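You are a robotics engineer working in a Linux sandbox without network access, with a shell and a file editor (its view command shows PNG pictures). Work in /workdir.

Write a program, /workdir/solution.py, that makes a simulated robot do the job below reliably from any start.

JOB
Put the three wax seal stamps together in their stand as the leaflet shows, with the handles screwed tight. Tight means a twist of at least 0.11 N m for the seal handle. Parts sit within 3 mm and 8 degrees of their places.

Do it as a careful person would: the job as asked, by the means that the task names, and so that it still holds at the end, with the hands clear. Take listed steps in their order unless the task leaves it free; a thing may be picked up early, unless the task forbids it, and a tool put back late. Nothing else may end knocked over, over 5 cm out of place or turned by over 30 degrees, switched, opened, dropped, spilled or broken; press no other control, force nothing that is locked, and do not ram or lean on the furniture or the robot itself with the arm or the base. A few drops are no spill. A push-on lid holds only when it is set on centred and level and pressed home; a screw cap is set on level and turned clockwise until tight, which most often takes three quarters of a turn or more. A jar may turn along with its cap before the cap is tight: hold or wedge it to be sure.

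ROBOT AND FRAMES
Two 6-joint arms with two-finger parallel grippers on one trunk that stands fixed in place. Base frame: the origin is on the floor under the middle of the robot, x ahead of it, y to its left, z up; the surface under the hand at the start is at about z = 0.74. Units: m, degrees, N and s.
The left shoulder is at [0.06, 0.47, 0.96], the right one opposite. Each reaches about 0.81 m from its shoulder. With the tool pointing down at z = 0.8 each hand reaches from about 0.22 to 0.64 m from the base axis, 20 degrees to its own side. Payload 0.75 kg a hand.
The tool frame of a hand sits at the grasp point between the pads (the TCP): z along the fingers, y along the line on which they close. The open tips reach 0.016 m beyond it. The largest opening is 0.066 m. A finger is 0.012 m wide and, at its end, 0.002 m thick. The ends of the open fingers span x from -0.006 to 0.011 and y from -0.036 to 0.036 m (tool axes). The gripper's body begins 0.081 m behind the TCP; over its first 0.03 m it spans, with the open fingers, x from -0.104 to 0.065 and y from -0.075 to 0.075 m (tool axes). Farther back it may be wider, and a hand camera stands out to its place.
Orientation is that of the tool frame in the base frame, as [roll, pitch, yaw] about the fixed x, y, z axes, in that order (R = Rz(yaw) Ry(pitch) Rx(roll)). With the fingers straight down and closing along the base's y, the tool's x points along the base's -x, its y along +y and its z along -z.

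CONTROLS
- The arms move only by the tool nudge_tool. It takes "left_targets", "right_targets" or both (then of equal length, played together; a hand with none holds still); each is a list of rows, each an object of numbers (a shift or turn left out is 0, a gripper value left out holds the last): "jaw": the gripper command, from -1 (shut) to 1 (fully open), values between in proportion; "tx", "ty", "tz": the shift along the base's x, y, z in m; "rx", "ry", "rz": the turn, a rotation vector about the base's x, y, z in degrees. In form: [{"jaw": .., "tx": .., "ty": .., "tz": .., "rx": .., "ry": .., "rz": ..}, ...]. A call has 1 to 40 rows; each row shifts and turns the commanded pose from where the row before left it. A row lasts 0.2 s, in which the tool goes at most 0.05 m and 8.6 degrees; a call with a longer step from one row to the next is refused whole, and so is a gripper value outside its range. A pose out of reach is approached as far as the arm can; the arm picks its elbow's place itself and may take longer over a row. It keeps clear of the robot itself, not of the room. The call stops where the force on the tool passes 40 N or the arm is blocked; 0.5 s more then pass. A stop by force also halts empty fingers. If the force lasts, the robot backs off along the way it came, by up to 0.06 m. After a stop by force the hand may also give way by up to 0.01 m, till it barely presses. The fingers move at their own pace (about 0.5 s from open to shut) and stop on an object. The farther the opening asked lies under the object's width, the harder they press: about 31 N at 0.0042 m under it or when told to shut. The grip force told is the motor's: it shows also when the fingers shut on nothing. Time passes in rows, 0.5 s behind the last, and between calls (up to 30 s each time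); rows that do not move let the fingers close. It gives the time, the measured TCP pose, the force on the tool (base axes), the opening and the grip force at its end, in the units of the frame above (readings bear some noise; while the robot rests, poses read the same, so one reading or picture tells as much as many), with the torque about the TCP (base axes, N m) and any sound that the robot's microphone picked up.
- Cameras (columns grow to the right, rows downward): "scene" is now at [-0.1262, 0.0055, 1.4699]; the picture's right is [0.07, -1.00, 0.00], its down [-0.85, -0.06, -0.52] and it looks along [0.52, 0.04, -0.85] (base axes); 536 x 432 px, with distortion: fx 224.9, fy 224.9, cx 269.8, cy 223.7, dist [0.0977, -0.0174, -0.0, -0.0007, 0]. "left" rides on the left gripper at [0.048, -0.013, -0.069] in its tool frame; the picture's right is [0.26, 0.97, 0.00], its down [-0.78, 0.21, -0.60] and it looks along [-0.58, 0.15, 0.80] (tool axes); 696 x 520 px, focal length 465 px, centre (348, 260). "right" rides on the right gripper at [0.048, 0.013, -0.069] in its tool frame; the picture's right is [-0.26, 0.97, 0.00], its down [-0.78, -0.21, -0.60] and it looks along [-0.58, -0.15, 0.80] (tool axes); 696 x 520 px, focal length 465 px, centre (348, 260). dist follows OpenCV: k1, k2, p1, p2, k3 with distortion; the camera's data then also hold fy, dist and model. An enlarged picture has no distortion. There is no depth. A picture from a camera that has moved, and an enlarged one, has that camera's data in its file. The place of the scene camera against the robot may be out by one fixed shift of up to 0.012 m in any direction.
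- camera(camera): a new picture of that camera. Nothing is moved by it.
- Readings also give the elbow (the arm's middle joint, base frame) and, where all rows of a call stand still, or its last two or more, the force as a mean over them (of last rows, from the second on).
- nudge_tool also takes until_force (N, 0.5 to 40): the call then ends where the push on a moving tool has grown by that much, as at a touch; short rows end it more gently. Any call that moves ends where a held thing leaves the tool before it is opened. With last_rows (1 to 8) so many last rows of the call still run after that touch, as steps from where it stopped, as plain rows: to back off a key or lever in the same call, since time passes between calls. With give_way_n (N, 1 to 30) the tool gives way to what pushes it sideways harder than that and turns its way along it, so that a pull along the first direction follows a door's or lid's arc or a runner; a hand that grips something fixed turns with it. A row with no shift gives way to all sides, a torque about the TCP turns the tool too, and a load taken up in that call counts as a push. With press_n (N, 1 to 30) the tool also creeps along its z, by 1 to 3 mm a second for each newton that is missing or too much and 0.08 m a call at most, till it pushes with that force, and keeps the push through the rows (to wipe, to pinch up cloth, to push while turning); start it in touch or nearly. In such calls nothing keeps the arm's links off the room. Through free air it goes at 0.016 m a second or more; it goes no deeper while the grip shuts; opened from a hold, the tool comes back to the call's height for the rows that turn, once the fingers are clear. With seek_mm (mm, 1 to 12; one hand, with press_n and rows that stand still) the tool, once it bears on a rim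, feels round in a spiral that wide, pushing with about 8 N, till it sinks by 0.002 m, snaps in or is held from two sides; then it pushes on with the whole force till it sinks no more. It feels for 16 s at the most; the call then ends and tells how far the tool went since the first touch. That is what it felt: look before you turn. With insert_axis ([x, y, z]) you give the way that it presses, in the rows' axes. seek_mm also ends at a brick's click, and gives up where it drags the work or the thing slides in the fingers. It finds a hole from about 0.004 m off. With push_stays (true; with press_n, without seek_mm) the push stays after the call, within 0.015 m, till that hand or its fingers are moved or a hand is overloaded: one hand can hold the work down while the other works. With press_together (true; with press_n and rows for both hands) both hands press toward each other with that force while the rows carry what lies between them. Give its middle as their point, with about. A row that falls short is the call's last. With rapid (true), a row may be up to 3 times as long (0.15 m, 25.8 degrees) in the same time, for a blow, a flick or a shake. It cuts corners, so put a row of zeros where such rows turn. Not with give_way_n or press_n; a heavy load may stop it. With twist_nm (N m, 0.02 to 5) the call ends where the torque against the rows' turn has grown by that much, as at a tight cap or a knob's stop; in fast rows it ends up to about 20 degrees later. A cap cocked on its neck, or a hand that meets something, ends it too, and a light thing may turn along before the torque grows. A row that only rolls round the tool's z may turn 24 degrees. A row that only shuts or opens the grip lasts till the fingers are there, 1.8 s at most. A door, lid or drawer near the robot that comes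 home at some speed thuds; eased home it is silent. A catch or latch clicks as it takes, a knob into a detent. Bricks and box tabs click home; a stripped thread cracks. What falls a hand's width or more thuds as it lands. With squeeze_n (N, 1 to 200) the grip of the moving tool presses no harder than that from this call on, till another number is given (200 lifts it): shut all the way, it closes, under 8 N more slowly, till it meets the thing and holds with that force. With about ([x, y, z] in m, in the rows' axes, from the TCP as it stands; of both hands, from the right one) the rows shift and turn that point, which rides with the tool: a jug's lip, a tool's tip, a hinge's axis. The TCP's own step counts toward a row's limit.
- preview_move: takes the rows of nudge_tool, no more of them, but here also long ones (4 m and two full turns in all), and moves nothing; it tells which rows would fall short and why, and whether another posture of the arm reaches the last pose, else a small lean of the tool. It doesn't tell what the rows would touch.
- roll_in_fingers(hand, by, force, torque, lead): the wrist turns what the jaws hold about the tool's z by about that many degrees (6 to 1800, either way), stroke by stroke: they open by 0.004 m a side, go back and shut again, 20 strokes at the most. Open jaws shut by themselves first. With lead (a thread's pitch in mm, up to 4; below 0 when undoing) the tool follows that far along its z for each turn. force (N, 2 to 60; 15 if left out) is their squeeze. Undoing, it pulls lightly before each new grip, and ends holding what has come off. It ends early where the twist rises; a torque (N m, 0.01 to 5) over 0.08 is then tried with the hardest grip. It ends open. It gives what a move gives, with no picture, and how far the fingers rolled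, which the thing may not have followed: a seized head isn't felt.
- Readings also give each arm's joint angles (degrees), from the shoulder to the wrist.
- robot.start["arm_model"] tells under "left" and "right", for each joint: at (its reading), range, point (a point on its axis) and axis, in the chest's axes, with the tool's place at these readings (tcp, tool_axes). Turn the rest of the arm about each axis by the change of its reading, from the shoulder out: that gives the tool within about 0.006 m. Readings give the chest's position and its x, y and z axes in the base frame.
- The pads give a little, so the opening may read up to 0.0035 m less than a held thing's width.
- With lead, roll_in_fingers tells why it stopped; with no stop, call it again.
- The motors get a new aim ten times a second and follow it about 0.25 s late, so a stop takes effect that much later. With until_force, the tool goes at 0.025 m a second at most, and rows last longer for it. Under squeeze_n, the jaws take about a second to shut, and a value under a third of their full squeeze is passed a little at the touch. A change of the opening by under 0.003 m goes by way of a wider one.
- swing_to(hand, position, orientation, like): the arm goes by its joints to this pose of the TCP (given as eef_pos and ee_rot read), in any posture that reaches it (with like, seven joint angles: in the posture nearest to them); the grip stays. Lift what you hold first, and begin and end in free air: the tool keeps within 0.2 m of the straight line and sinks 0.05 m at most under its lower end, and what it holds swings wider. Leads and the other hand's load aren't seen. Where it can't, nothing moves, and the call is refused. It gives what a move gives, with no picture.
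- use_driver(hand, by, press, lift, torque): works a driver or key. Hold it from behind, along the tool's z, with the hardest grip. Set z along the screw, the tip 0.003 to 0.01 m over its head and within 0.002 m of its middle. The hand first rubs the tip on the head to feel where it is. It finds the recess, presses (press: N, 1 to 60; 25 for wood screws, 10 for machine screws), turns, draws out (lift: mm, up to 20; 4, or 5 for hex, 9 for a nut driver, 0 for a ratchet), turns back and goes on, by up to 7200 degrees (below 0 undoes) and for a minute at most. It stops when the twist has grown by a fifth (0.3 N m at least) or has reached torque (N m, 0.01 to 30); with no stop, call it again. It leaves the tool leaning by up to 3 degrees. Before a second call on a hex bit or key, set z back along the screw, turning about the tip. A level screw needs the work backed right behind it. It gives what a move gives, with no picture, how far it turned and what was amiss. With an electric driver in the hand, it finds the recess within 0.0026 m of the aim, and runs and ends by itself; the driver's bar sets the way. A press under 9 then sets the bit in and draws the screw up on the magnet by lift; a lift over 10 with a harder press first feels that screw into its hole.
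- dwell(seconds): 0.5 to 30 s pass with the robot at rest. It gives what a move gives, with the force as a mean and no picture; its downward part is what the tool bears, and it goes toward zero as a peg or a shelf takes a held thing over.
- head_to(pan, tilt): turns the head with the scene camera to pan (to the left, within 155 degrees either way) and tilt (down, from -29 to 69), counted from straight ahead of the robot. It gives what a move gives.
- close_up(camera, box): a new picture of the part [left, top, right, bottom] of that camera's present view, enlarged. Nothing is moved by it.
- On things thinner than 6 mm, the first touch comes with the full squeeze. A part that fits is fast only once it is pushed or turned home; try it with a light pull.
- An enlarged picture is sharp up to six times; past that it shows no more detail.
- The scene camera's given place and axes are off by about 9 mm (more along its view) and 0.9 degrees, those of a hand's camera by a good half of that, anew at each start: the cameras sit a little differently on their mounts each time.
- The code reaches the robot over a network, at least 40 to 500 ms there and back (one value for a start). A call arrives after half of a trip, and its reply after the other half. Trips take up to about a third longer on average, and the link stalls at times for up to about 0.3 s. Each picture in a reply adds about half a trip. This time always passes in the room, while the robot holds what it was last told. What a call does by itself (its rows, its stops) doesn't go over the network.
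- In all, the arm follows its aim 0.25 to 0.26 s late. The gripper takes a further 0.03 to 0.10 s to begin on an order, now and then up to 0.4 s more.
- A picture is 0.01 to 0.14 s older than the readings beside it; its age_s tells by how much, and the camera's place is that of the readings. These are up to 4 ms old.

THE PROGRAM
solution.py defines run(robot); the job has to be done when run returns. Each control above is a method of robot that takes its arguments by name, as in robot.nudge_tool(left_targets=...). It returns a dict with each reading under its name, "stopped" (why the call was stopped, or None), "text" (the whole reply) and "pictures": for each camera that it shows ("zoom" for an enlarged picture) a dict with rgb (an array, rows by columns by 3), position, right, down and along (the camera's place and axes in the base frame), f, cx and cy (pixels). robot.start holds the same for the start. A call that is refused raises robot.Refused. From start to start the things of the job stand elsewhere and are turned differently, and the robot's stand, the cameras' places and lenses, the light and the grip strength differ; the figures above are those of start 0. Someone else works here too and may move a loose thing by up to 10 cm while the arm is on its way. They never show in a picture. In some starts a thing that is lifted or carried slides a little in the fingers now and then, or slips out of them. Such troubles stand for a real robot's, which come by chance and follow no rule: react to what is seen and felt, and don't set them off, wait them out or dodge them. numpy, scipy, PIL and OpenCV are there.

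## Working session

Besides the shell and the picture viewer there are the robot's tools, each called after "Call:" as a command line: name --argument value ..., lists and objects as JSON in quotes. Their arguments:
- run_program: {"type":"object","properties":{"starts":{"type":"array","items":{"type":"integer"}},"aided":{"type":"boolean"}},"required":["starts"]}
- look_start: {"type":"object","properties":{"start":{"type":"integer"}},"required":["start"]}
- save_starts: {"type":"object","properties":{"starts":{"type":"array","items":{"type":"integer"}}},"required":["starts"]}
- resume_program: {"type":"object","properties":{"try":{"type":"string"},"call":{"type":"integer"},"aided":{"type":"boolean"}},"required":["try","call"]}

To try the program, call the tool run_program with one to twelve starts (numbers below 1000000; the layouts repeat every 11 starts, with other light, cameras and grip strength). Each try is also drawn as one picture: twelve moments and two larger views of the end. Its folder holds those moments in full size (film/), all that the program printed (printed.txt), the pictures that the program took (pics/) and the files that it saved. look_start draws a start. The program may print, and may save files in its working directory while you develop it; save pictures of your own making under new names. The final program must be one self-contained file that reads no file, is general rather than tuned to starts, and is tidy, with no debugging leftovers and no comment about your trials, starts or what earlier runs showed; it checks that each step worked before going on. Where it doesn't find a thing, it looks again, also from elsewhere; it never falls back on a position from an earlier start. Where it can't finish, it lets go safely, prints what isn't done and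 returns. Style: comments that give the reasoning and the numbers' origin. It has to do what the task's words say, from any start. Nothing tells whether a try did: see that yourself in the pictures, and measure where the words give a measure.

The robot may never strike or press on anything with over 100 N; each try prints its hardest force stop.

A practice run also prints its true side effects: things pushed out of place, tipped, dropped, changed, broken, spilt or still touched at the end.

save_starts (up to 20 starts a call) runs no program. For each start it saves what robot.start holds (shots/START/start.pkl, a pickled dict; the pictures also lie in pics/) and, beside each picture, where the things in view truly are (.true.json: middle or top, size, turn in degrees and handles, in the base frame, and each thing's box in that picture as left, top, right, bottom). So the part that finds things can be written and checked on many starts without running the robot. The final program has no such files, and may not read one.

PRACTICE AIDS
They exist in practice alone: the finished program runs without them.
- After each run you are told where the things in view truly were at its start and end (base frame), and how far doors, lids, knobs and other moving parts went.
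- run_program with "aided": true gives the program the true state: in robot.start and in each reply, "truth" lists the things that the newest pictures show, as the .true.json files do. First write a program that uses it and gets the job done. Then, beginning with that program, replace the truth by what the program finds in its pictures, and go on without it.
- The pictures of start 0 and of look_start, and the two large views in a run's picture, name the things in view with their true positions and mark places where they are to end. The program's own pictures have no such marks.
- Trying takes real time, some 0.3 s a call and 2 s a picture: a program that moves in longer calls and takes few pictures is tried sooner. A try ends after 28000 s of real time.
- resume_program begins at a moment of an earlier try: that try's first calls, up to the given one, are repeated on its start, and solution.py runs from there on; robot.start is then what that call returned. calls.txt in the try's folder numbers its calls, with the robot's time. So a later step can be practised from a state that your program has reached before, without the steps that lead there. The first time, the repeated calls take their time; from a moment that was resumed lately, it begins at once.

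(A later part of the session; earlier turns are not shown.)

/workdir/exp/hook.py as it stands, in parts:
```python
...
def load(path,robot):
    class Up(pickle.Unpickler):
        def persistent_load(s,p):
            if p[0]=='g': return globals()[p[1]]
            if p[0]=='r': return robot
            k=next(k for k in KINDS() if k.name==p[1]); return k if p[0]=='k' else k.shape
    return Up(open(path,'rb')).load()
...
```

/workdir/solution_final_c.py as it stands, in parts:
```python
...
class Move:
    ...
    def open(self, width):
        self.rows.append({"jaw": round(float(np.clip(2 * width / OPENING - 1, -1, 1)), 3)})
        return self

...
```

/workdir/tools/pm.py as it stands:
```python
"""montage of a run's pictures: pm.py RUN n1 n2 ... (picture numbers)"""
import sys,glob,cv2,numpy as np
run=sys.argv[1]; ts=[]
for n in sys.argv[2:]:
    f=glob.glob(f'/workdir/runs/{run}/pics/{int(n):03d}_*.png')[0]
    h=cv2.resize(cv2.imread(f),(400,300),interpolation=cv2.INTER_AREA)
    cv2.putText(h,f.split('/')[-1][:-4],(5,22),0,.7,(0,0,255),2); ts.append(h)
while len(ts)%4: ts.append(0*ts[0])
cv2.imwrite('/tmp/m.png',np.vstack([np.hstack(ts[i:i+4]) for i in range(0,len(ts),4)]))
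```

Call:
run_program --starts '[300,301,302,303,304,305,306,307,308,309,310]' --aided false

```text
start 300: the program ran to its end; ended at 1426 s after 592 calls; force stops 0; side effects: none; picture: runs/044_start300/film.png
truly, at the start (base frame, m): square seal die middle [0.62, -0.265, 0.77], turned 174.0 degrees; seal collar middle [0.661, 0.12, 0.755], turned 162.0 degrees; hexagonal seal die middle [0.565, -0.248, 0.77], turned 43.0 degrees; seal collar middle [0.447, 0.098, 0.748], turned 89.0 degrees; oblong seal die middle [0.488, 0.232, 0.77], turned -146.0 degrees; seal collar middle [0.479, 0.038, 0.755], turned 15.0 degrees; seal handle middle [0.695, -0.19, 0.755], turned 95.0 degrees; seal handle middle [0.548, 0.269, 0.776], turned -19.0 degrees; seal handle middle [0.383, 0.001, 0.776], turned 29.0 degrees; seal project board middle [0.565, -0.03, 0.748], turned -90.0 degrees; seal stand middle [0.59, -0.03, 0.76], turned -90.0 degrees
truly, at the end (base frame, m): oblong seal die middle [0.59, -0.09, 0.786], turned 88.0 degrees; seal handle middle [0.591, 0.03, 0.835], turned 3.0 degrees; seal handle middle [0.59, -0.03, 0.835], turned -141.0 degrees; seal handle middle [0.59, -0.09, 0.835], turned 51.0 degrees
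Trouble: stopped in row 6 (right hand): the held thing left the tool; the commanded pose is now the measured one.
All three stamps stand assembled and tight.

start 301: the program ran to its end; ended at 1149 s after 493 calls; force stops 0; side effects: none; picture: runs/044_start301/film.png
truly, at the start (base frame, m): square seal die middle [0.476, 0.341, 0.761], turned -168.0 degrees; seal collar middle [0.438, 0.26, 0.755], turned 54.0 degrees; hexagonal seal die middle [0.631, -0.16, 0.765], turned -112.0 degrees; seal collar middle [0.508, -0.132, 0.755], turned 17.0 degrees; oblong seal die middle [0.59, 0.185, 0.77], turned 74.0 degrees; seal collar middle [0.383, 0.066, 0.746], turned -170.0 degrees; seal handle middle [0.535, -0.281, 0.754], turned -3.0 degrees; seal handle middle [0.354, 0.202, 0.776], turned 101.0 degrees; seal handle middle [0.305, -0.149, 0.776], turned -104.0 degrees; seal project board middle [0.515, 0.02, 0.748], turned -90.0 degrees; seal stand middle [0.54, 0.02, 0.76], turned -90.0 degrees
truly, at the end (base frame, m): square seal die middle [0.54, 0.08, 0.786], turned 177.0 degrees; hexagonal seal die middle [0.54, 0.02, 0.786], turned 25.0 degrees; oblong seal die middle [0.54, -0.04, 0.786], turned 88.0 degrees; seal handle middle [0.54, 0.08, 0.835], turned -33.0 degrees; seal handle middle [0.54, 0.02, 0.835], turned 52.0 degrees; seal handle middle [0.54, -0.04, 0.835], turned -159.0 degrees
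All three stamps stand assembled and tight.

start 302: the program ran to its end; ended at 1210 s after 534 calls; force stops 0; side effects: none; picture: runs/044_start302/film.png
truly, at the start (base frame, m): square seal die middle [0.612, -0.237, 0.77], turned -47.0 degrees; seal collar middle [0.628, -0.099, 0.746], turned 137.0 degrees; hexagonal seal die middle [0.51, 0.369, 0.761], turned -175.0 degrees; seal collar middle [0.596, 0.319, 0.746], turned 15.0 degrees; oblong seal die middle [0.337, 0.117, 0.761], turned -145.0 degrees; seal collar middle [0.604, -0.191, 0.755], turned 53.0 degrees; seal handle middle [0.457, 0.028, 0.785], turned 5.0 degrees; seal handle middle [0.523, 0.27, 0.785], turned 101.0 degrees; seal handle middle [0.445, -0.281, 0.753], turned -1.0 degrees; seal stand middle [0.54, 0.02, 0.76], turned -90.0 degrees; seal project board middle [0.515, 0.02, 0.748], turned -90.0 degrees
truly, at the end (base frame, m): square seal die middle [0.541, 0.08, 0.786], turned -3.0 degrees; hexagonal seal die middle [0.54, 0.02, 0.786], turned -155.0 degrees; oblong seal die middle [0.54, -0.039, 0.786], turned -92.0 degrees; seal handle middle [0.541, 0.08, 0.835], turned 7.0 degrees; seal handle middle [0.54, 0.02, 0.835], turned 53.0 degrees; seal handle middle [0.54, -0.039, 0.835], turned -176.0 degrees
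All three stamps stand assembled and tight.

start 303: the program ran to its end; ended at 1096 s after 482 calls; force stops 0; side effects: none; picture: runs/044_start303/film.png
truly, at the start (base frame, m): square seal die middle [0.516, 0.219, 0.77], turned 88.0 degrees; seal collar middle [0.532, -0.129, 0.755], turned -12.0 degrees; hexagonal seal die middle [0.356, -0.123, 0.761], turned -100.0 degrees; seal collar middle [0.571, 0.212, 0.755], turned 135.0 degrees; oblong seal die middle [0.369, -0.011, 0.761], turned 115.0 degrees; seal collar middle [0.384, -0.196, 0.746], turned 180.0 degrees; seal handle middle [0.561, -0.234, 0.785], turned 24.0 degrees; seal handle middle [0.337, 0.158, 0.776], turned -169.0 degrees; seal handle middle [0.47, 0.109, 0.785], turned -163.0 degrees; seal project board middle [0.515, 0.02, 0.748], turned -90.0 degrees; seal stand middle [0.54, 0.02, 0.76], turned -90.0 degrees
truly, at the end (base frame, m): square seal die middle [0.54, 0.081, 0.786], turned 87.0 degrees; hexagonal seal die middle [0.54, 0.021, 0.786], turned -95.0 degrees; oblong seal die middle [0.539, -0.039, 0.786], turned 88.0 degrees; seal handle middle [0.54, 0.081, 0.835], turned 98.0 degrees; seal handle middle [0.54, 0.021, 0.835], turned -100.0 degrees; seal handle middle [0.539, -0.039, 0.835], turned -172.0 degrees
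Trouble: the red handle doesn't show square in its seat.
All three stamps stand assembled and tight.

start 304: the program ran to its end; ended at 1080 s after 465 calls; force stops 0; side effects: none; picture: runs/044_start304/film.png
truly, at the start (base frame, m): square seal die middle [0.652, 0.246, 0.761], turned -9.0 degrees; seal collar middle [0.584, 0.215, 0.755], turned -1.0 degrees; hexagonal seal die middle [0.413, 0.273, 0.761], turned 66.0 degrees; seal collar middle [0.343, 0.132, 0.746], turned 43.0 degrees; oblong seal die middle [0.539, 0.211, 0.77], turned 12.0 degrees; seal collar middle [0.417, -0.053, 0.755], turned -97.0 degrees; seal handle middle [0.593, -0.246, 0.785], turned -30.0 degrees; seal handle middle [0.345, -0.007, 0.776], turned -125.0 degrees; seal handle middle [0.371, -0.184, 0.776], turned -176.0 degrees; seal project board middle [0.515, -0.03, 0.748], turned -90.0 degrees; seal stand middle [0.54, -0.03, 0.76], turned -90.0 degrees
truly, at the end (base frame, m): square seal die middle [0.54, 0.031, 0.786], turned -3.0 degrees; hexagonal seal die middle [0.54, -0.029, 0.786], turned -35.0 degrees; oblong seal die middle [0.54, -0.089, 0.786], turned -92.0 degrees; seal handle middle [0.54, 0.031, 0.835], turned 14.0 degrees; seal handle middle [0.54, -0.029, 0.835], turned -99.0 degrees; seal handle middle [0.54, -0.089, 0.835], turned -149.0 degrees
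All three stamps stand assembled and tight.

start 305: the program ran to its end; ended at 1150 s after 518 calls; force stops 0; side effects: none; picture: runs/044_start305/film.png
truly, at the start (base frame, m): square seal die middle [0.408, 0.143, 0.761], turned 114.0 degrees; seal collar middle [0.537, -0.104, 0.755], turned -111.0 degrees; hexagonal seal die middle [0.416, -0.178, 0.761], turned 40.0 degrees; seal collar middle [0.58, 0.378, 0.746], turned -174.0 degrees; oblong seal die middle [0.605, 0.33, 0.761], turned -121.0 degrees; seal collar middle [0.682, 0.12, 0.748], turned -91.0 degrees; seal handle middle [0.504, -0.048, 0.785], turned -34.0 degrees; seal handle middle [0.424, 0.01, 0.776], turned 61.0 degrees; seal handle middle [0.552, -0.174, 0.785], turned 72.0 degrees; seal project board middle [0.565, 0.02, 0.748], turned -90.0 degrees; seal stand middle [0.59, 0.02, 0.76], turned -90.0 degrees
truly, at the end (base frame, m): square seal die middle [0.59, 0.08, 0.786], turned 87.0 degrees; hexagonal seal die middle [0.59, 0.02, 0.786], turned 85.0 degrees; oblong seal die middle [0.589, -0.04, 0.786], turned -92.0 degrees; seal handle middle [0.59, 0.08, 0.835], turned -18.0 degrees; seal handle middle [0.59, 0.02, 0.835], turned 125.0 degrees; seal handle middle [0.589, -0.04, 0.835], turned 127.0 degrees
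All three stamps stand assembled and tight.

start 306: the program ran to its end; ended at 1120 s after 505 calls; force stops 0; side effects: none; picture: runs/044_start306/film.png
truly, at the start (base frame, m): square seal die middle [0.422, 0.182, 0.77], turned 87.0 degrees; seal collar middle [0.626, 0.276, 0.748], turned -92.0 degrees; hexagonal seal die middle [0.57, -0.204, 0.77], turned -84.0 degrees; seal collar middle [0.519, 0.284, 0.755], turned -56.0 degrees; oblong seal die middle [0.498, 0.226, 0.77], turned -77.0 degrees; seal collar middle [0.641, -0.131, 0.746], turned 112.0 degrees; seal handle middle [0.336, 0.004, 0.776], turned 31.0 degrees; seal handle middle [0.365, 0.231, 0.776], turned -146.0 degrees; seal handle middle [0.367, -0.19, 0.776], turned -23.0 degrees; seal project board middle [0.515, 0.02, 0.748], turned -90.0 degrees; seal stand middle [0.54, 0.02, 0.76], turned -90.0 degrees
truly, at the end (base frame, m): square seal die middle [0.541, 0.081, 0.786], turned 87.0 degrees; hexagonal seal die middle [0.54, 0.021, 0.786], turned -95.0 degrees; oblong seal die middle [0.54, -0.04, 0.786], turned -92.0 degrees; seal handle middle [0.541, 0.081, 0.835], turned 34.0 degrees; seal handle middle [0.54, 0.021, 0.835], turned 151.0 degrees; seal handle middle [0.54, -0.04, 0.835], turned -64.0 degrees
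All three stamps stand assembled and tight.

start 307: the program ran to its end; ended at 1329 s after 643 calls; force stops 0; side effects: none; picture: runs/044_start307/film.png
truly, at the start (base frame, m): square seal die middle [0.381, -0.197, 0.761], turned 126.0 degrees; seal collar middle [0.399, 0.076, 0.748], turned 87.0 degrees; hexagonal seal die middle [0.606, -0.084, 0.77], turned 104.0 degrees; seal collar middle [0.595, 0.153, 0.755], turned -110.0 degrees; oblong seal die middle [0.416, 0.236, 0.761], turned -100.0 degrees; seal collar middle [0.542, -0.225, 0.755], turned -77.0 degrees; seal handle middle [0.572, -0.281, 0.785], turned 169.0 degrees; seal handle middle [0.521, 0.176, 0.785], turned -109.0 degrees; seal handle middle [0.353, -0.278, 0.776], turned 11.0 degrees; seal project board middle [0.515, -0.08, 0.748], turned -90.0 degrees; seal stand middle [0.54, -0.08, 0.76], turned -90.0 degrees
truly, at the end (base frame, m): square seal die middle [0.54, -0.019, 0.786], turned 87.0 degrees; hexagonal seal die middle [0.54, -0.079, 0.786], turned 85.0 degrees; oblong seal die middle [0.539, -0.139, 0.786], turned -92.0 degrees; seal handle middle [0.54, -0.019, 0.835], turned 171.0 degrees; seal handle middle [0.54, -0.079, 0.835], turned 168.0 degrees; seal handle middle [0.539, -0.139, 0.835], turned -17.0 degrees
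Trouble: the square die isn't in the fingers.
More trouble: stopped in row 1 (right hand): the held thing left the tool; the commanded pose is now the measured one.
Trouble: stopped in row 9 (right hand): the held thing left the tool; the commanded pose is now the measured one.
Trouble: stopped in row 7 (right hand): the held thing left the tool; the commanded pose is now the measured one.
Trouble: stopped in row 7 (right hand): the held thing left the tool; the commanded pose is now the measured one.
More trouble: the hexagonal die doesn't show in the fingers.
All three stamps stand assembled and tight.

start 308: the program ran to its end; ended at 1590 s after 537 calls; force stops 0; side effects: none; picture: runs/044_start308/film.png
truly, at the start (base frame, m): square seal die middle [0.457, -0.084, 0.77], turned -126.0 degrees; seal collar middle [0.597, -0.006, 0.755], turned 13.0 degrees; hexagonal seal die middle [0.267, 0.261, 0.761], turned 69.0 degrees; oblong seal die middle [0.505, 0.195, 0.77], turned 31.0 degrees; seal collar middle [0.481, -0.233, 0.755], turned -68.0 degrees; seal handle middle [0.526, -0.244, 0.785], turned -120.0 degrees; seal handle middle [0.578, 0.224, 0.785], turned 124.0 degrees; seal handle middle [0.307, -0.098, 0.776], turned -71.0 degrees; seal stand middle [0.54, 0.02, 0.76], turned -90.0 degrees; seal project board middle [0.515, 0.02, 0.748], turned -90.0 degrees
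truly, at the end (base frame, m): square seal die middle [0.541, 0.081, 0.786], turned -93.0 degrees; seal collar middle [0.322, 0.16, 0.746], turned 95.0 degrees; seal collar middle [0.54, 0.08, 0.792], turned -83.0 degrees; oblong seal die middle [0.54, -0.039, 0.786], turned 88.0 degrees; seal handle middle [0.541, 0.081, 0.835], turned -51.0 degrees; seal handle middle [0.578, 0.224, 0.785], turned 124.0 degrees; seal handle middle [0.54, -0.039, 0.835], turned -121.0 degrees
Trouble: the hexagonal die doesn't show as expected.
Trouble: no hexagonal die is in sight.
Trouble: no hexagonal die is in sight.
Trouble: no hexagonal die is in sight.
Not done: hexagonal die, collar, teal handle

start 309: the program ran to its end; ended at 1023 s after 481 calls; force stops 0; side effects: none; picture: runs/044_start309/film.png
truly, at the start (base frame, m): square seal die middle [0.374, -0.067, 0.761], turned -110.0 degrees; seal collar middle [0.667, 0.317, 0.746], turned -123.0 degrees; hexagonal seal die middle [0.602, 0.198, 0.77], turned 109.0 degrees; seal collar middle [0.478, 0.22, 0.755], turned 77.0 degrees; oblong seal die middle [0.365, 0.316, 0.761], turned 23.0 degrees; seal collar middle [0.623, -0.273, 0.746], turned 40.0 degrees; seal handle middle [0.598, -0.212, 0.785], turned -34.0 degrees; seal handle middle [0.373, 0.189, 0.776], turned -17.0 degrees; seal handle middle [0.52, -0.136, 0.785], turned 78.0 degrees; seal stand middle [0.54, 0.02, 0.76], turned -90.0 degrees; seal project board middle [0.515, 0.02, 0.748], turned -90.0 degrees
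truly, at the end (base frame, m): square seal die middle [0.541, 0.08, 0.786], turned -93.0 degrees; hexagonal seal die middle [0.54, 0.02, 0.786], turned 85.0 degrees; oblong seal die middle [0.54, -0.04, 0.786], turned -92.0 degrees; seal handle middle [0.541, 0.08, 0.835], turned 30.0 degrees; seal handle middle [0.54, 0.02, 0.835], turned -58.0 degrees; seal handle middle [0.54, -0.04, 0.835], turned 68.0 degrees
All three stamps stand assembled and tight.

start 310: the program ran to its end; ended at 1043 s after 500 calls; force stops 0; side effects: none; picture: runs/044_start310/film.png
truly, at the start (base frame, m): square seal die middle [0.549, -0.187, 0.77], turned -33.0 degrees; seal collar middle [0.384, 0.237, 0.746], turned 91.0 degrees; hexagonal seal die middle [0.58, 0.274, 0.77], turned 142.0 degrees; seal collar middle [0.481, -0.114, 0.755], turned -114.0 degrees; oblong seal die middle [0.345, 0.102, 0.761], turned 65.0 degrees; seal collar middle [0.439, -0.243, 0.755], turned 130.0 degrees; seal handle middle [0.378, -0.062, 0.753], turned 84.0 degrees; seal handle middle [0.315, 0.266, 0.776], turned 136.0 degrees; seal handle middle [0.452, 0.16, 0.785], turned 116.0 degrees; seal project board middle [0.515, 0.02, 0.748], turned -90.0 degrees; seal stand middle [0.54, 0.02, 0.76], turned -90.0 degrees
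truly, at the end (base frame, m): square seal die middle [0.54, 0.08, 0.786], turned -93.0 degrees; hexagonal seal die middle [0.54, 0.02, 0.786], turned 145.0 degrees; oblong seal die middle [0.539, -0.04, 0.786], turned 88.0 degrees; seal handle middle [0.54, 0.08, 0.835], turned 19.0 degrees; seal handle middle [0.54, 0.02, 0.835], turned -156.0 degrees; seal handle middle [0.539, -0.04, 0.835], turned 70.0 degrees
All three stamps stand assembled and tight.
```

```bash
cd /workdir && python3 /tmp/endview.py runs/044; ls runs/044_start308/pics | grep png | grep -v zoom | sed -n 1,90p | tr '\n' ' '; ls runs/044_start308/film
```

```text
000_left.png 000_right.png 000_scene.png 005_scene.png 014_left.png 016_left.png 020_left.png 023_left.png 027_right.png 029_right.png 033_right.png 036_right.png 042_left.png 044_left.png 050_left.png 054_left.png 082_right.png 084_right.png 089_right.png 095_right.png 100_left.png 103_left.png 110_left.png 114_left.png 140_left.png 143_scene.png 154_left.png 159_right.png 163_left.png 167_right.png 170_left.png 174_right.png 178_left.png 181_right.png 185_left.png 188_right.png 192_left.png 195_right.png 199_scene.png 208_left.png 213_right.png 217_left.png 220_right.png 224_left.png 227_right.png 231_left.png 234_right.png 237_left.png 241_right.png 244_left.png 248_right.png 251_scene.png 260_left.png 265_right.png 268_left.png 271_right.png 275_left.png 278_right.png 281_left.png 285_right.png 288_left.png 292_right.png 295_left.png 298_right.png 301_scene.png 310_left.png 314_right.png 318_left.png 321_right.png 324_left.png 328_right.png 331_left.png 334_right.png 337_left.png 341_right.png 344_left.png 347_right.png 351_left.png 354_left.png 358_left.png 361_left.png 385_right.png 387_right.png 391_right.png 395_right.png 413_right.png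 415_right.png 419_right.png 424_right.png 428_left.png 00_0s.png
01_53s.png
02_104s.png
03_155s.png
04_250s.png
05_412s.png
06_601s.png
07_785s.png
08_979s.png
09_1145s.png
10_1418s.png
11_1590s.png
```

View /workdir/runs/044_start308/film.png

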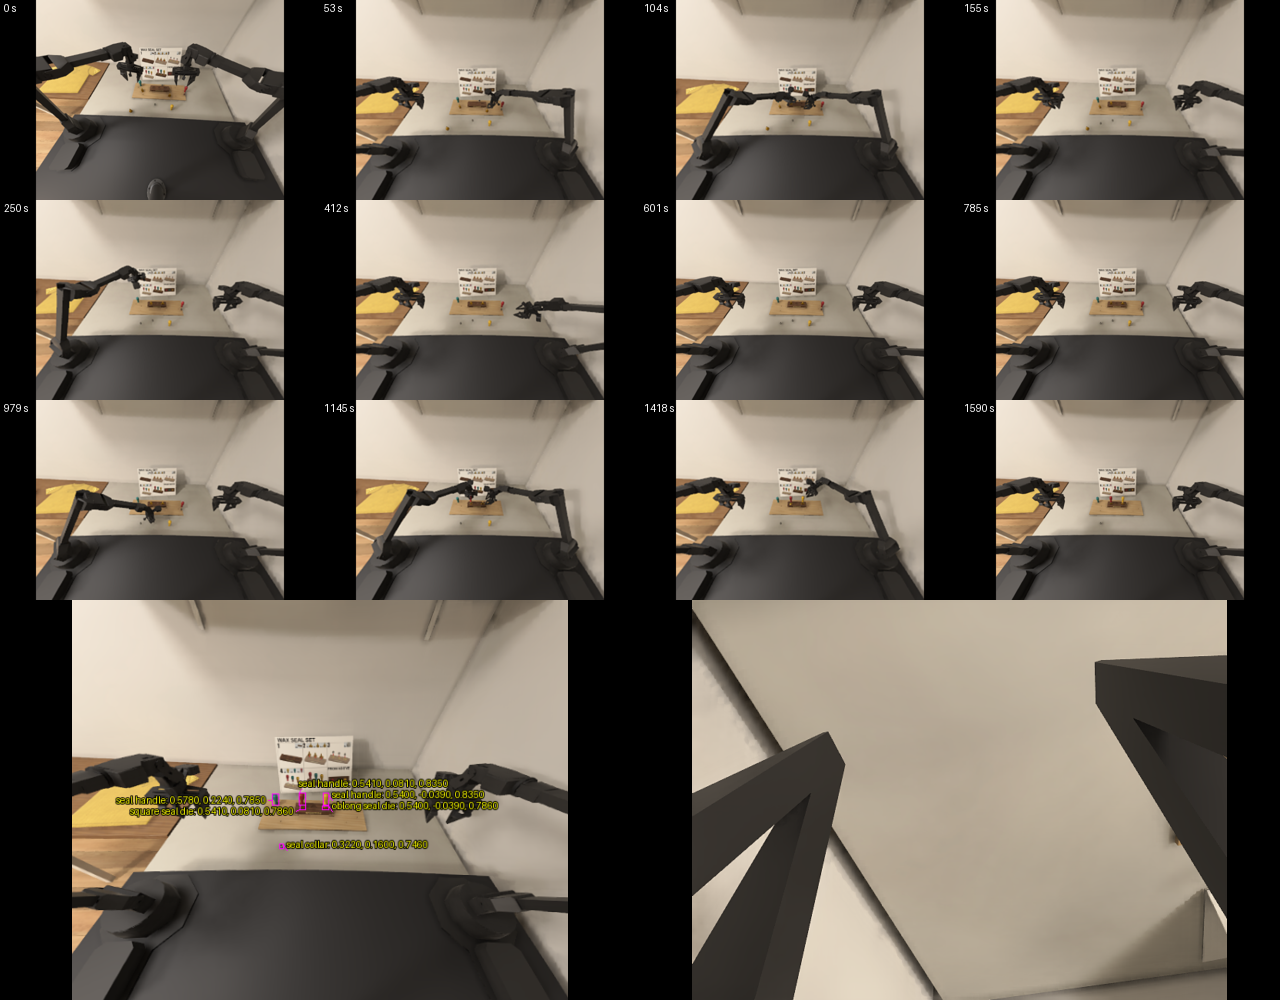

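```bash
cd /workdir && python3 tools/pm.py 044_start308 5 140 143 154 178 185 188 192 && grep -n "" runs/044_start308/calls.txt | sed -n 66,86p | cut -c1-200; for n in 140 154 185 192; do python3 -c "
import json;p=json.load(open('runs/044_start308/pics/${n}_left.json'));print($n,p['position'],p['along'])"; done
```

```text
66:66 130.9 s camera
67:67 132.3 s nudge_tool
68:68 134.7 s nudge_tool
69:69 140.1 s nudge_tool
70:70 140.4 s camera
71:71 142.3 s nudge_tool
72:72 144.3 s nudge_tool
73:73 145.8 s nudge_tool
74:74 148.0 s nudge_tool
75:75 148.3 s camera
76:76 155.2 s nudge_tool
77:77 156.3 s nudge_tool
78:78 162.1 s nudge_tool
79:79 162.6 s camera
80:80 165.6 s nudge_tool
81:81 166.0 s camera
82:82 167.9 s nudge_tool
83:83 169.6 s nudge_tool
84:84 170.9 s nudge_tool
85:85 173.1 s nudge_tool
86:86 178.8 s nudge_tool
140 [0.2973, 0.3523, 0.867] [-0.1333, -0.8762, -0.463]
154 [0.6474, 0.1314, 0.9946] [0.0223, -0.2966, -0.9548]
185 [0.3753, 0.0938, 0.9943] [-0.1772, -0.1251, -0.9762]
192 [0.352, 0.3523, 0.9901] [-0.0565, -0.2102, -0.976]
```

View /tmp/m.png

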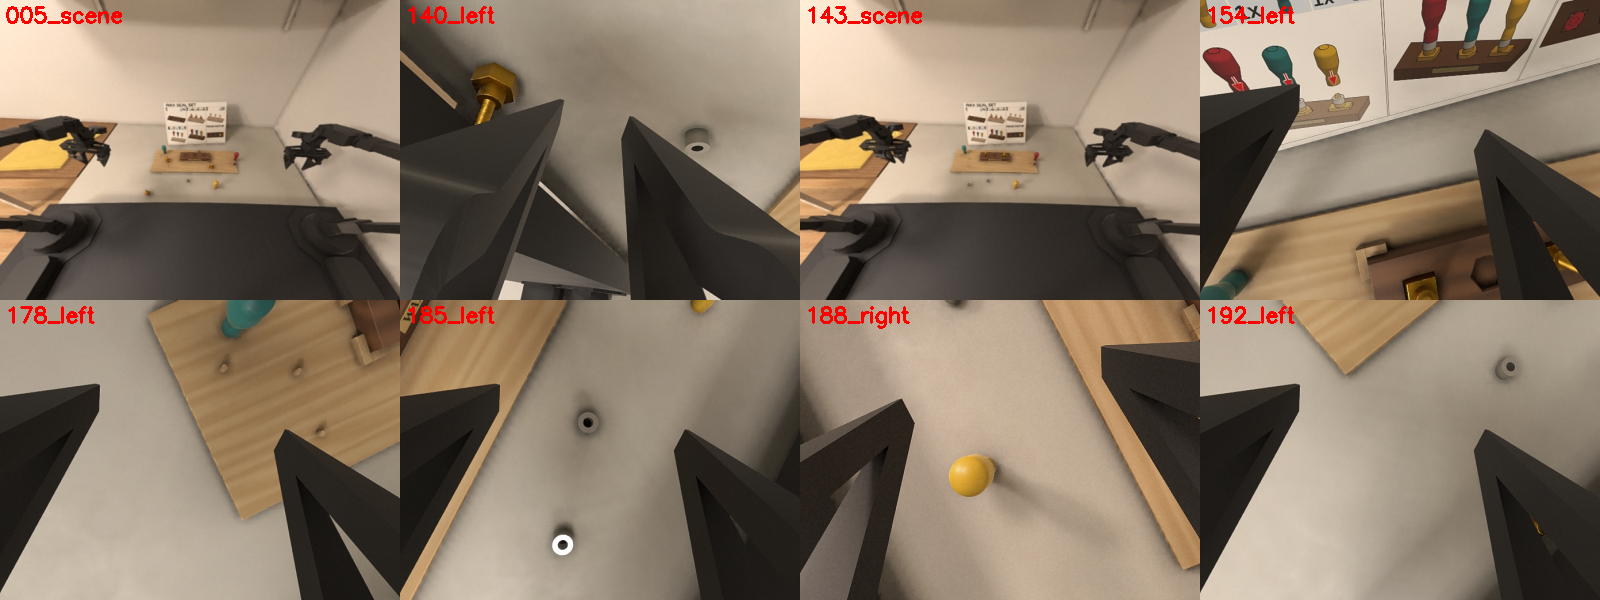

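```bash
cd /workdir && python3 - <<'EOF'
import json,numpy as np
def hit(n,px,z):
    p=json.load(open('runs/044_start308/pics/%s.json'%n)); u,v=np.array(px)*696/400
    r=np.array(p['right'])*(u-p['cx'])/p['f']+np.array(p['down'])*(v-p['cy'])/p['f']+np.array(p['along'])
    return (np.array(p['position'])+r*(z-p['position'][2])/r[2]).round(3)
print('die',hit('140_left',(95,85),.745),'collar',hit('140_left',(297,138),.745),'edge',hit('140_left',(0,20),.74),hit('140_left',(60,80),.74),hit('140_left',(215,240),.74),hit('140_left',(170,175),.74))
print('die',hit('192_left',(338,226),.745),'collar',hit('192_left',(305,67),.745))
EOF
sed -n 1,118p src/h_plan.py
```

```text
die [0.196 0.214 0.745] collar [0.348 0.149 0.745] edge [0.159 0.263 0.74 ] [0.166 0.213 0.74 ] [ 0.249 -0.427  0.74 ] [0.214 0.038 0.74 ]
die [0.193 0.22  0.745] collar [0.35  0.157 0.745]


# ---------------------------------------------------------------- room for the hand

PAD = np.array([3, 0, 11]) * MM   # the middle of the fingers' pads, in the tool frame
APPROACH = 45 * MM                # how far the open hand comes and goes along its fingers
SPARE = 16 * MM                   # how much wider than a part the fingers open where there is room

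# The stand lies beyond the reach of a hand that points straight down, so the hand leans. All its
# poses are taken from this grid of azimuths and leans, in which the fingers close level.
STEP = 7.5 * DEG
AZIMUTHS = np.arange(48) * STEP
LEANS = np.arange(-55, 76, 5) * DEG
GRID = leaning(AZIMUTHS[:, None], LEANS)

# Costs are in points: 1 is a mild drawback, as of a joint near its limit or a near miss.
TRANSFER = 3.0   # for setting a part down and picking it up again
BLOCKED = 6.0    # for a loose part that has to be moved away first
# Ways to take hold: how much wider than the part the fingers open, how far above the best place, and the cost.
HOLDS = [(SPARE, 0, 0), (7 * MM, 0, 1.5), (7 * MM, 2.5 * MM, 2.5), (7 * MM, 5 * MM, 4.0)]


def gripping(point, axes=GRID):
    return pose(axes, point - axes @ PAD)


def hand_balls(arm, opening):
    """The hand as balls in the tool frame: middle, radius, and the gap that is comfortable there."""
    balls = [(x, y, -95, 16) for x in (-14, 14) for y in np.linspace(-62, 62, 7)]   # the fingers' rail
    balls += [(54, -14.5 * arm.sign, -78, 13), (36, -13 * arm.sign, -88, 8),        # the camera on its stalk
              (-85, 0, -115, 30), (-50, 0, -115, 22),                               # the block opposite
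              (0, 0, -125, 40), (0, 0, -165, 42), (0, 0, -200, 50)]                 # motor and wrist
    sections = np.array([(-81, -27, 27, 0, 42), (-60, -29, 23, 4, 36),              # a finger: z, and its x and y spans
                         (-25, -16.6, 16.4, 4, 20.4), (16.8, -1.7, 8.3, 0, 1.6)])
    for z in (16.8, 11, 4, -4, -13, -25, -37, -49, -61, -72):
        x0, x1, y0, y1 = (np.interp(z, sections[:, 0], column) for column in sections.T[1:])
        skin = [(x, y1) for x in np.linspace(x0, x1, int((x1 - x0) / 9) + 2)]
        skin += itertools.product((x0, x1), (y0, (y0 + y1) / 2))
        balls += [(x, side * (y + opening / MM / 2), z, 0) for x, y in skin for side in (1, -1)]
    balls = np.array(balls) * MM
    # The fingertips' place is known best, as the camera watches them.
    return np.c_[balls, np.minimum(2 * MM + 0.12 * np.linalg.norm(balls[:, :3] - PAD, axis=1), 15 * MM)]


def sweeps(costs):
    """From the costs round a ring of azimuths (last axis), by how many steps the hand can turn clockwise."""
    able = np.array([np.roll(costs < 3, k, -1) for k in range(17)])
    return np.logical_and.accumulate(able).sum(0) - 1


class Room:
    """What stands in the hands' way."""

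    def __init__(self, world, without=None):
        self.table = world.table
        self.obstacles = {thing: (thing.kind.solids, thing.pose()) for thing in world.things
                          if thing is not without and thing.base not in world.arms}
        self.obstacles["robot"] = np.array([slab(420, 2000, 0, 830)]), np.eye(4)   # as far as it keeps its arms off
        self.movable = [part for part in world.parts if part.loose]

    def add_hand(self, arm):
        """Adds the other hand, with the room that it needs to draw back."""
        self.obstacles[arm] = np.array([slab(70, 110, -80, 20), slab(175, 155, -195, -65, at=(-20, 0)),
                                        slab(100, 100, -295, -150)]), arm.pose()
        return self

    def leeway(self, tools, balls):
        """For each obstacle and tool pose, the least gap as a share of the comfortable one, at most 1."""
        flat = tools.reshape(-1, 4, 4)
        points = balls[:, :3] @ flat[:, :3, :3].swapaxes(1, 2) + flat[:, None, :3, 3]
        radius, comfort = balls[:, 3], balls[:, 4]
        shares = {"table": ((points[..., 2] - self.table - radius) / comfort).min(1)}
        low, high = points.min(0) - (radius + comfort)[:, None], points.max(0) + (radius + comfort)[:, None]
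        for owner, (solids, T) in self.obstacles.items():
            for solid in solids:
                middle, extent = apply(T, solid[:3]), np.abs(T[:3, :3]) @ solid[3:6]
                near = ((low < middle + extent) & (high > middle - extent)).all(1)
                if near.any():
                    x, y, z = np.moveaxis(np.abs((points[:, near] - middle) @ T[:3, :3]) - solid[3:6], -1, 0)
                    beside = np.hypot((x + solid[6]).clip(0), (y + solid[6]).clip(0)) - solid[6]
                    gap = np.hypot(beside.clip(0), z.clip(0)) - radius[near]
                    shares[owner] = np.minimum(shares.get(owner, 1), (gap / comfort[near]).min(1))
        return {owner: share.clip(0, 1).reshape(tools.shape[:-2]) for owner, share in shares.items()}

    def crowding(self, arm, tools, opening, approach=APPROACH):
        """What each obstacle adds to the cost of coming to these tool poses."""
        way = backed(tools[..., None, :, :], approach * np.array([[0], [0.5], [1]]))
        least = {owner: share.min(-1) for owner, share in self.leeway(way, hand_balls(arm, opening)).items()}
        return {owner: np.where(share > 0.2, 4 * (1 - share) ** 2, BLOCKED if owner in self.movable else np.inf)
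                for owner, share in least.items()}

    def costs(self, arm, tools, opening, approach=APPROACH):
        """The cost of coming to each tool pose along the fingers, and of rising from it."""
        cost = np.array(arm.strain(tools) + 0.2 * arm.strain(backed(tools, approach))
                        + 0.2 * arm.strain(arm.raised(tools, approach)))
        able = np.isfinite(cost)
        if able.any():
            cost[able] += sum(self.crowding(arm, tools[able], opening, approach).values())
        return cost

    def route(self, arm, goal):
        """Legs up, across and down to the goal, as low as clears everything by 2 cm: what slips falls less."""
        balls = hand_balls(arm, arm.width)[:, :4]
        if arm.load:
            points = np.unique((apply(arm.load.local, arm.load.shape.points) / (5 * MM)).round(), axis=0) * 5 * MM
            balls = np.vstack([balls, np.c_[points, np.zeros(len(points))]])
        balls = np.c_[balls, np.full(len(balls), 20 * MM)]
        start, routes = arm.pose(), []
        for height in max(start[2, 3], goal[2, 3]) + np.arange(16) * 15 * MM:
            a, b = (inverse(arm.shoulder, arm.raised(T, height - T[2, 3])).clip(*Arm.RANGE) for T in (start, goal))
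            way = forward(arm.shoulder, np.linspace(a, b, 2 * len(arm.between(a, b)) + 1))
            routes.append((min(share.min() for share in self.leeway(way, balls).values()), a, b))
            if routes[-1][0] == 1:
                break
        _, a, b = max(routes, key=lambda route: route[0])
        corners = [inverse(arm.shoulder, start), a, b, inverse(arm.shoulder, goal)]
        return [arm.between(a, b) for a, b in zip(corners, corners[1:]) if np.abs(a - b).max() > 0.1 * DEG]
```

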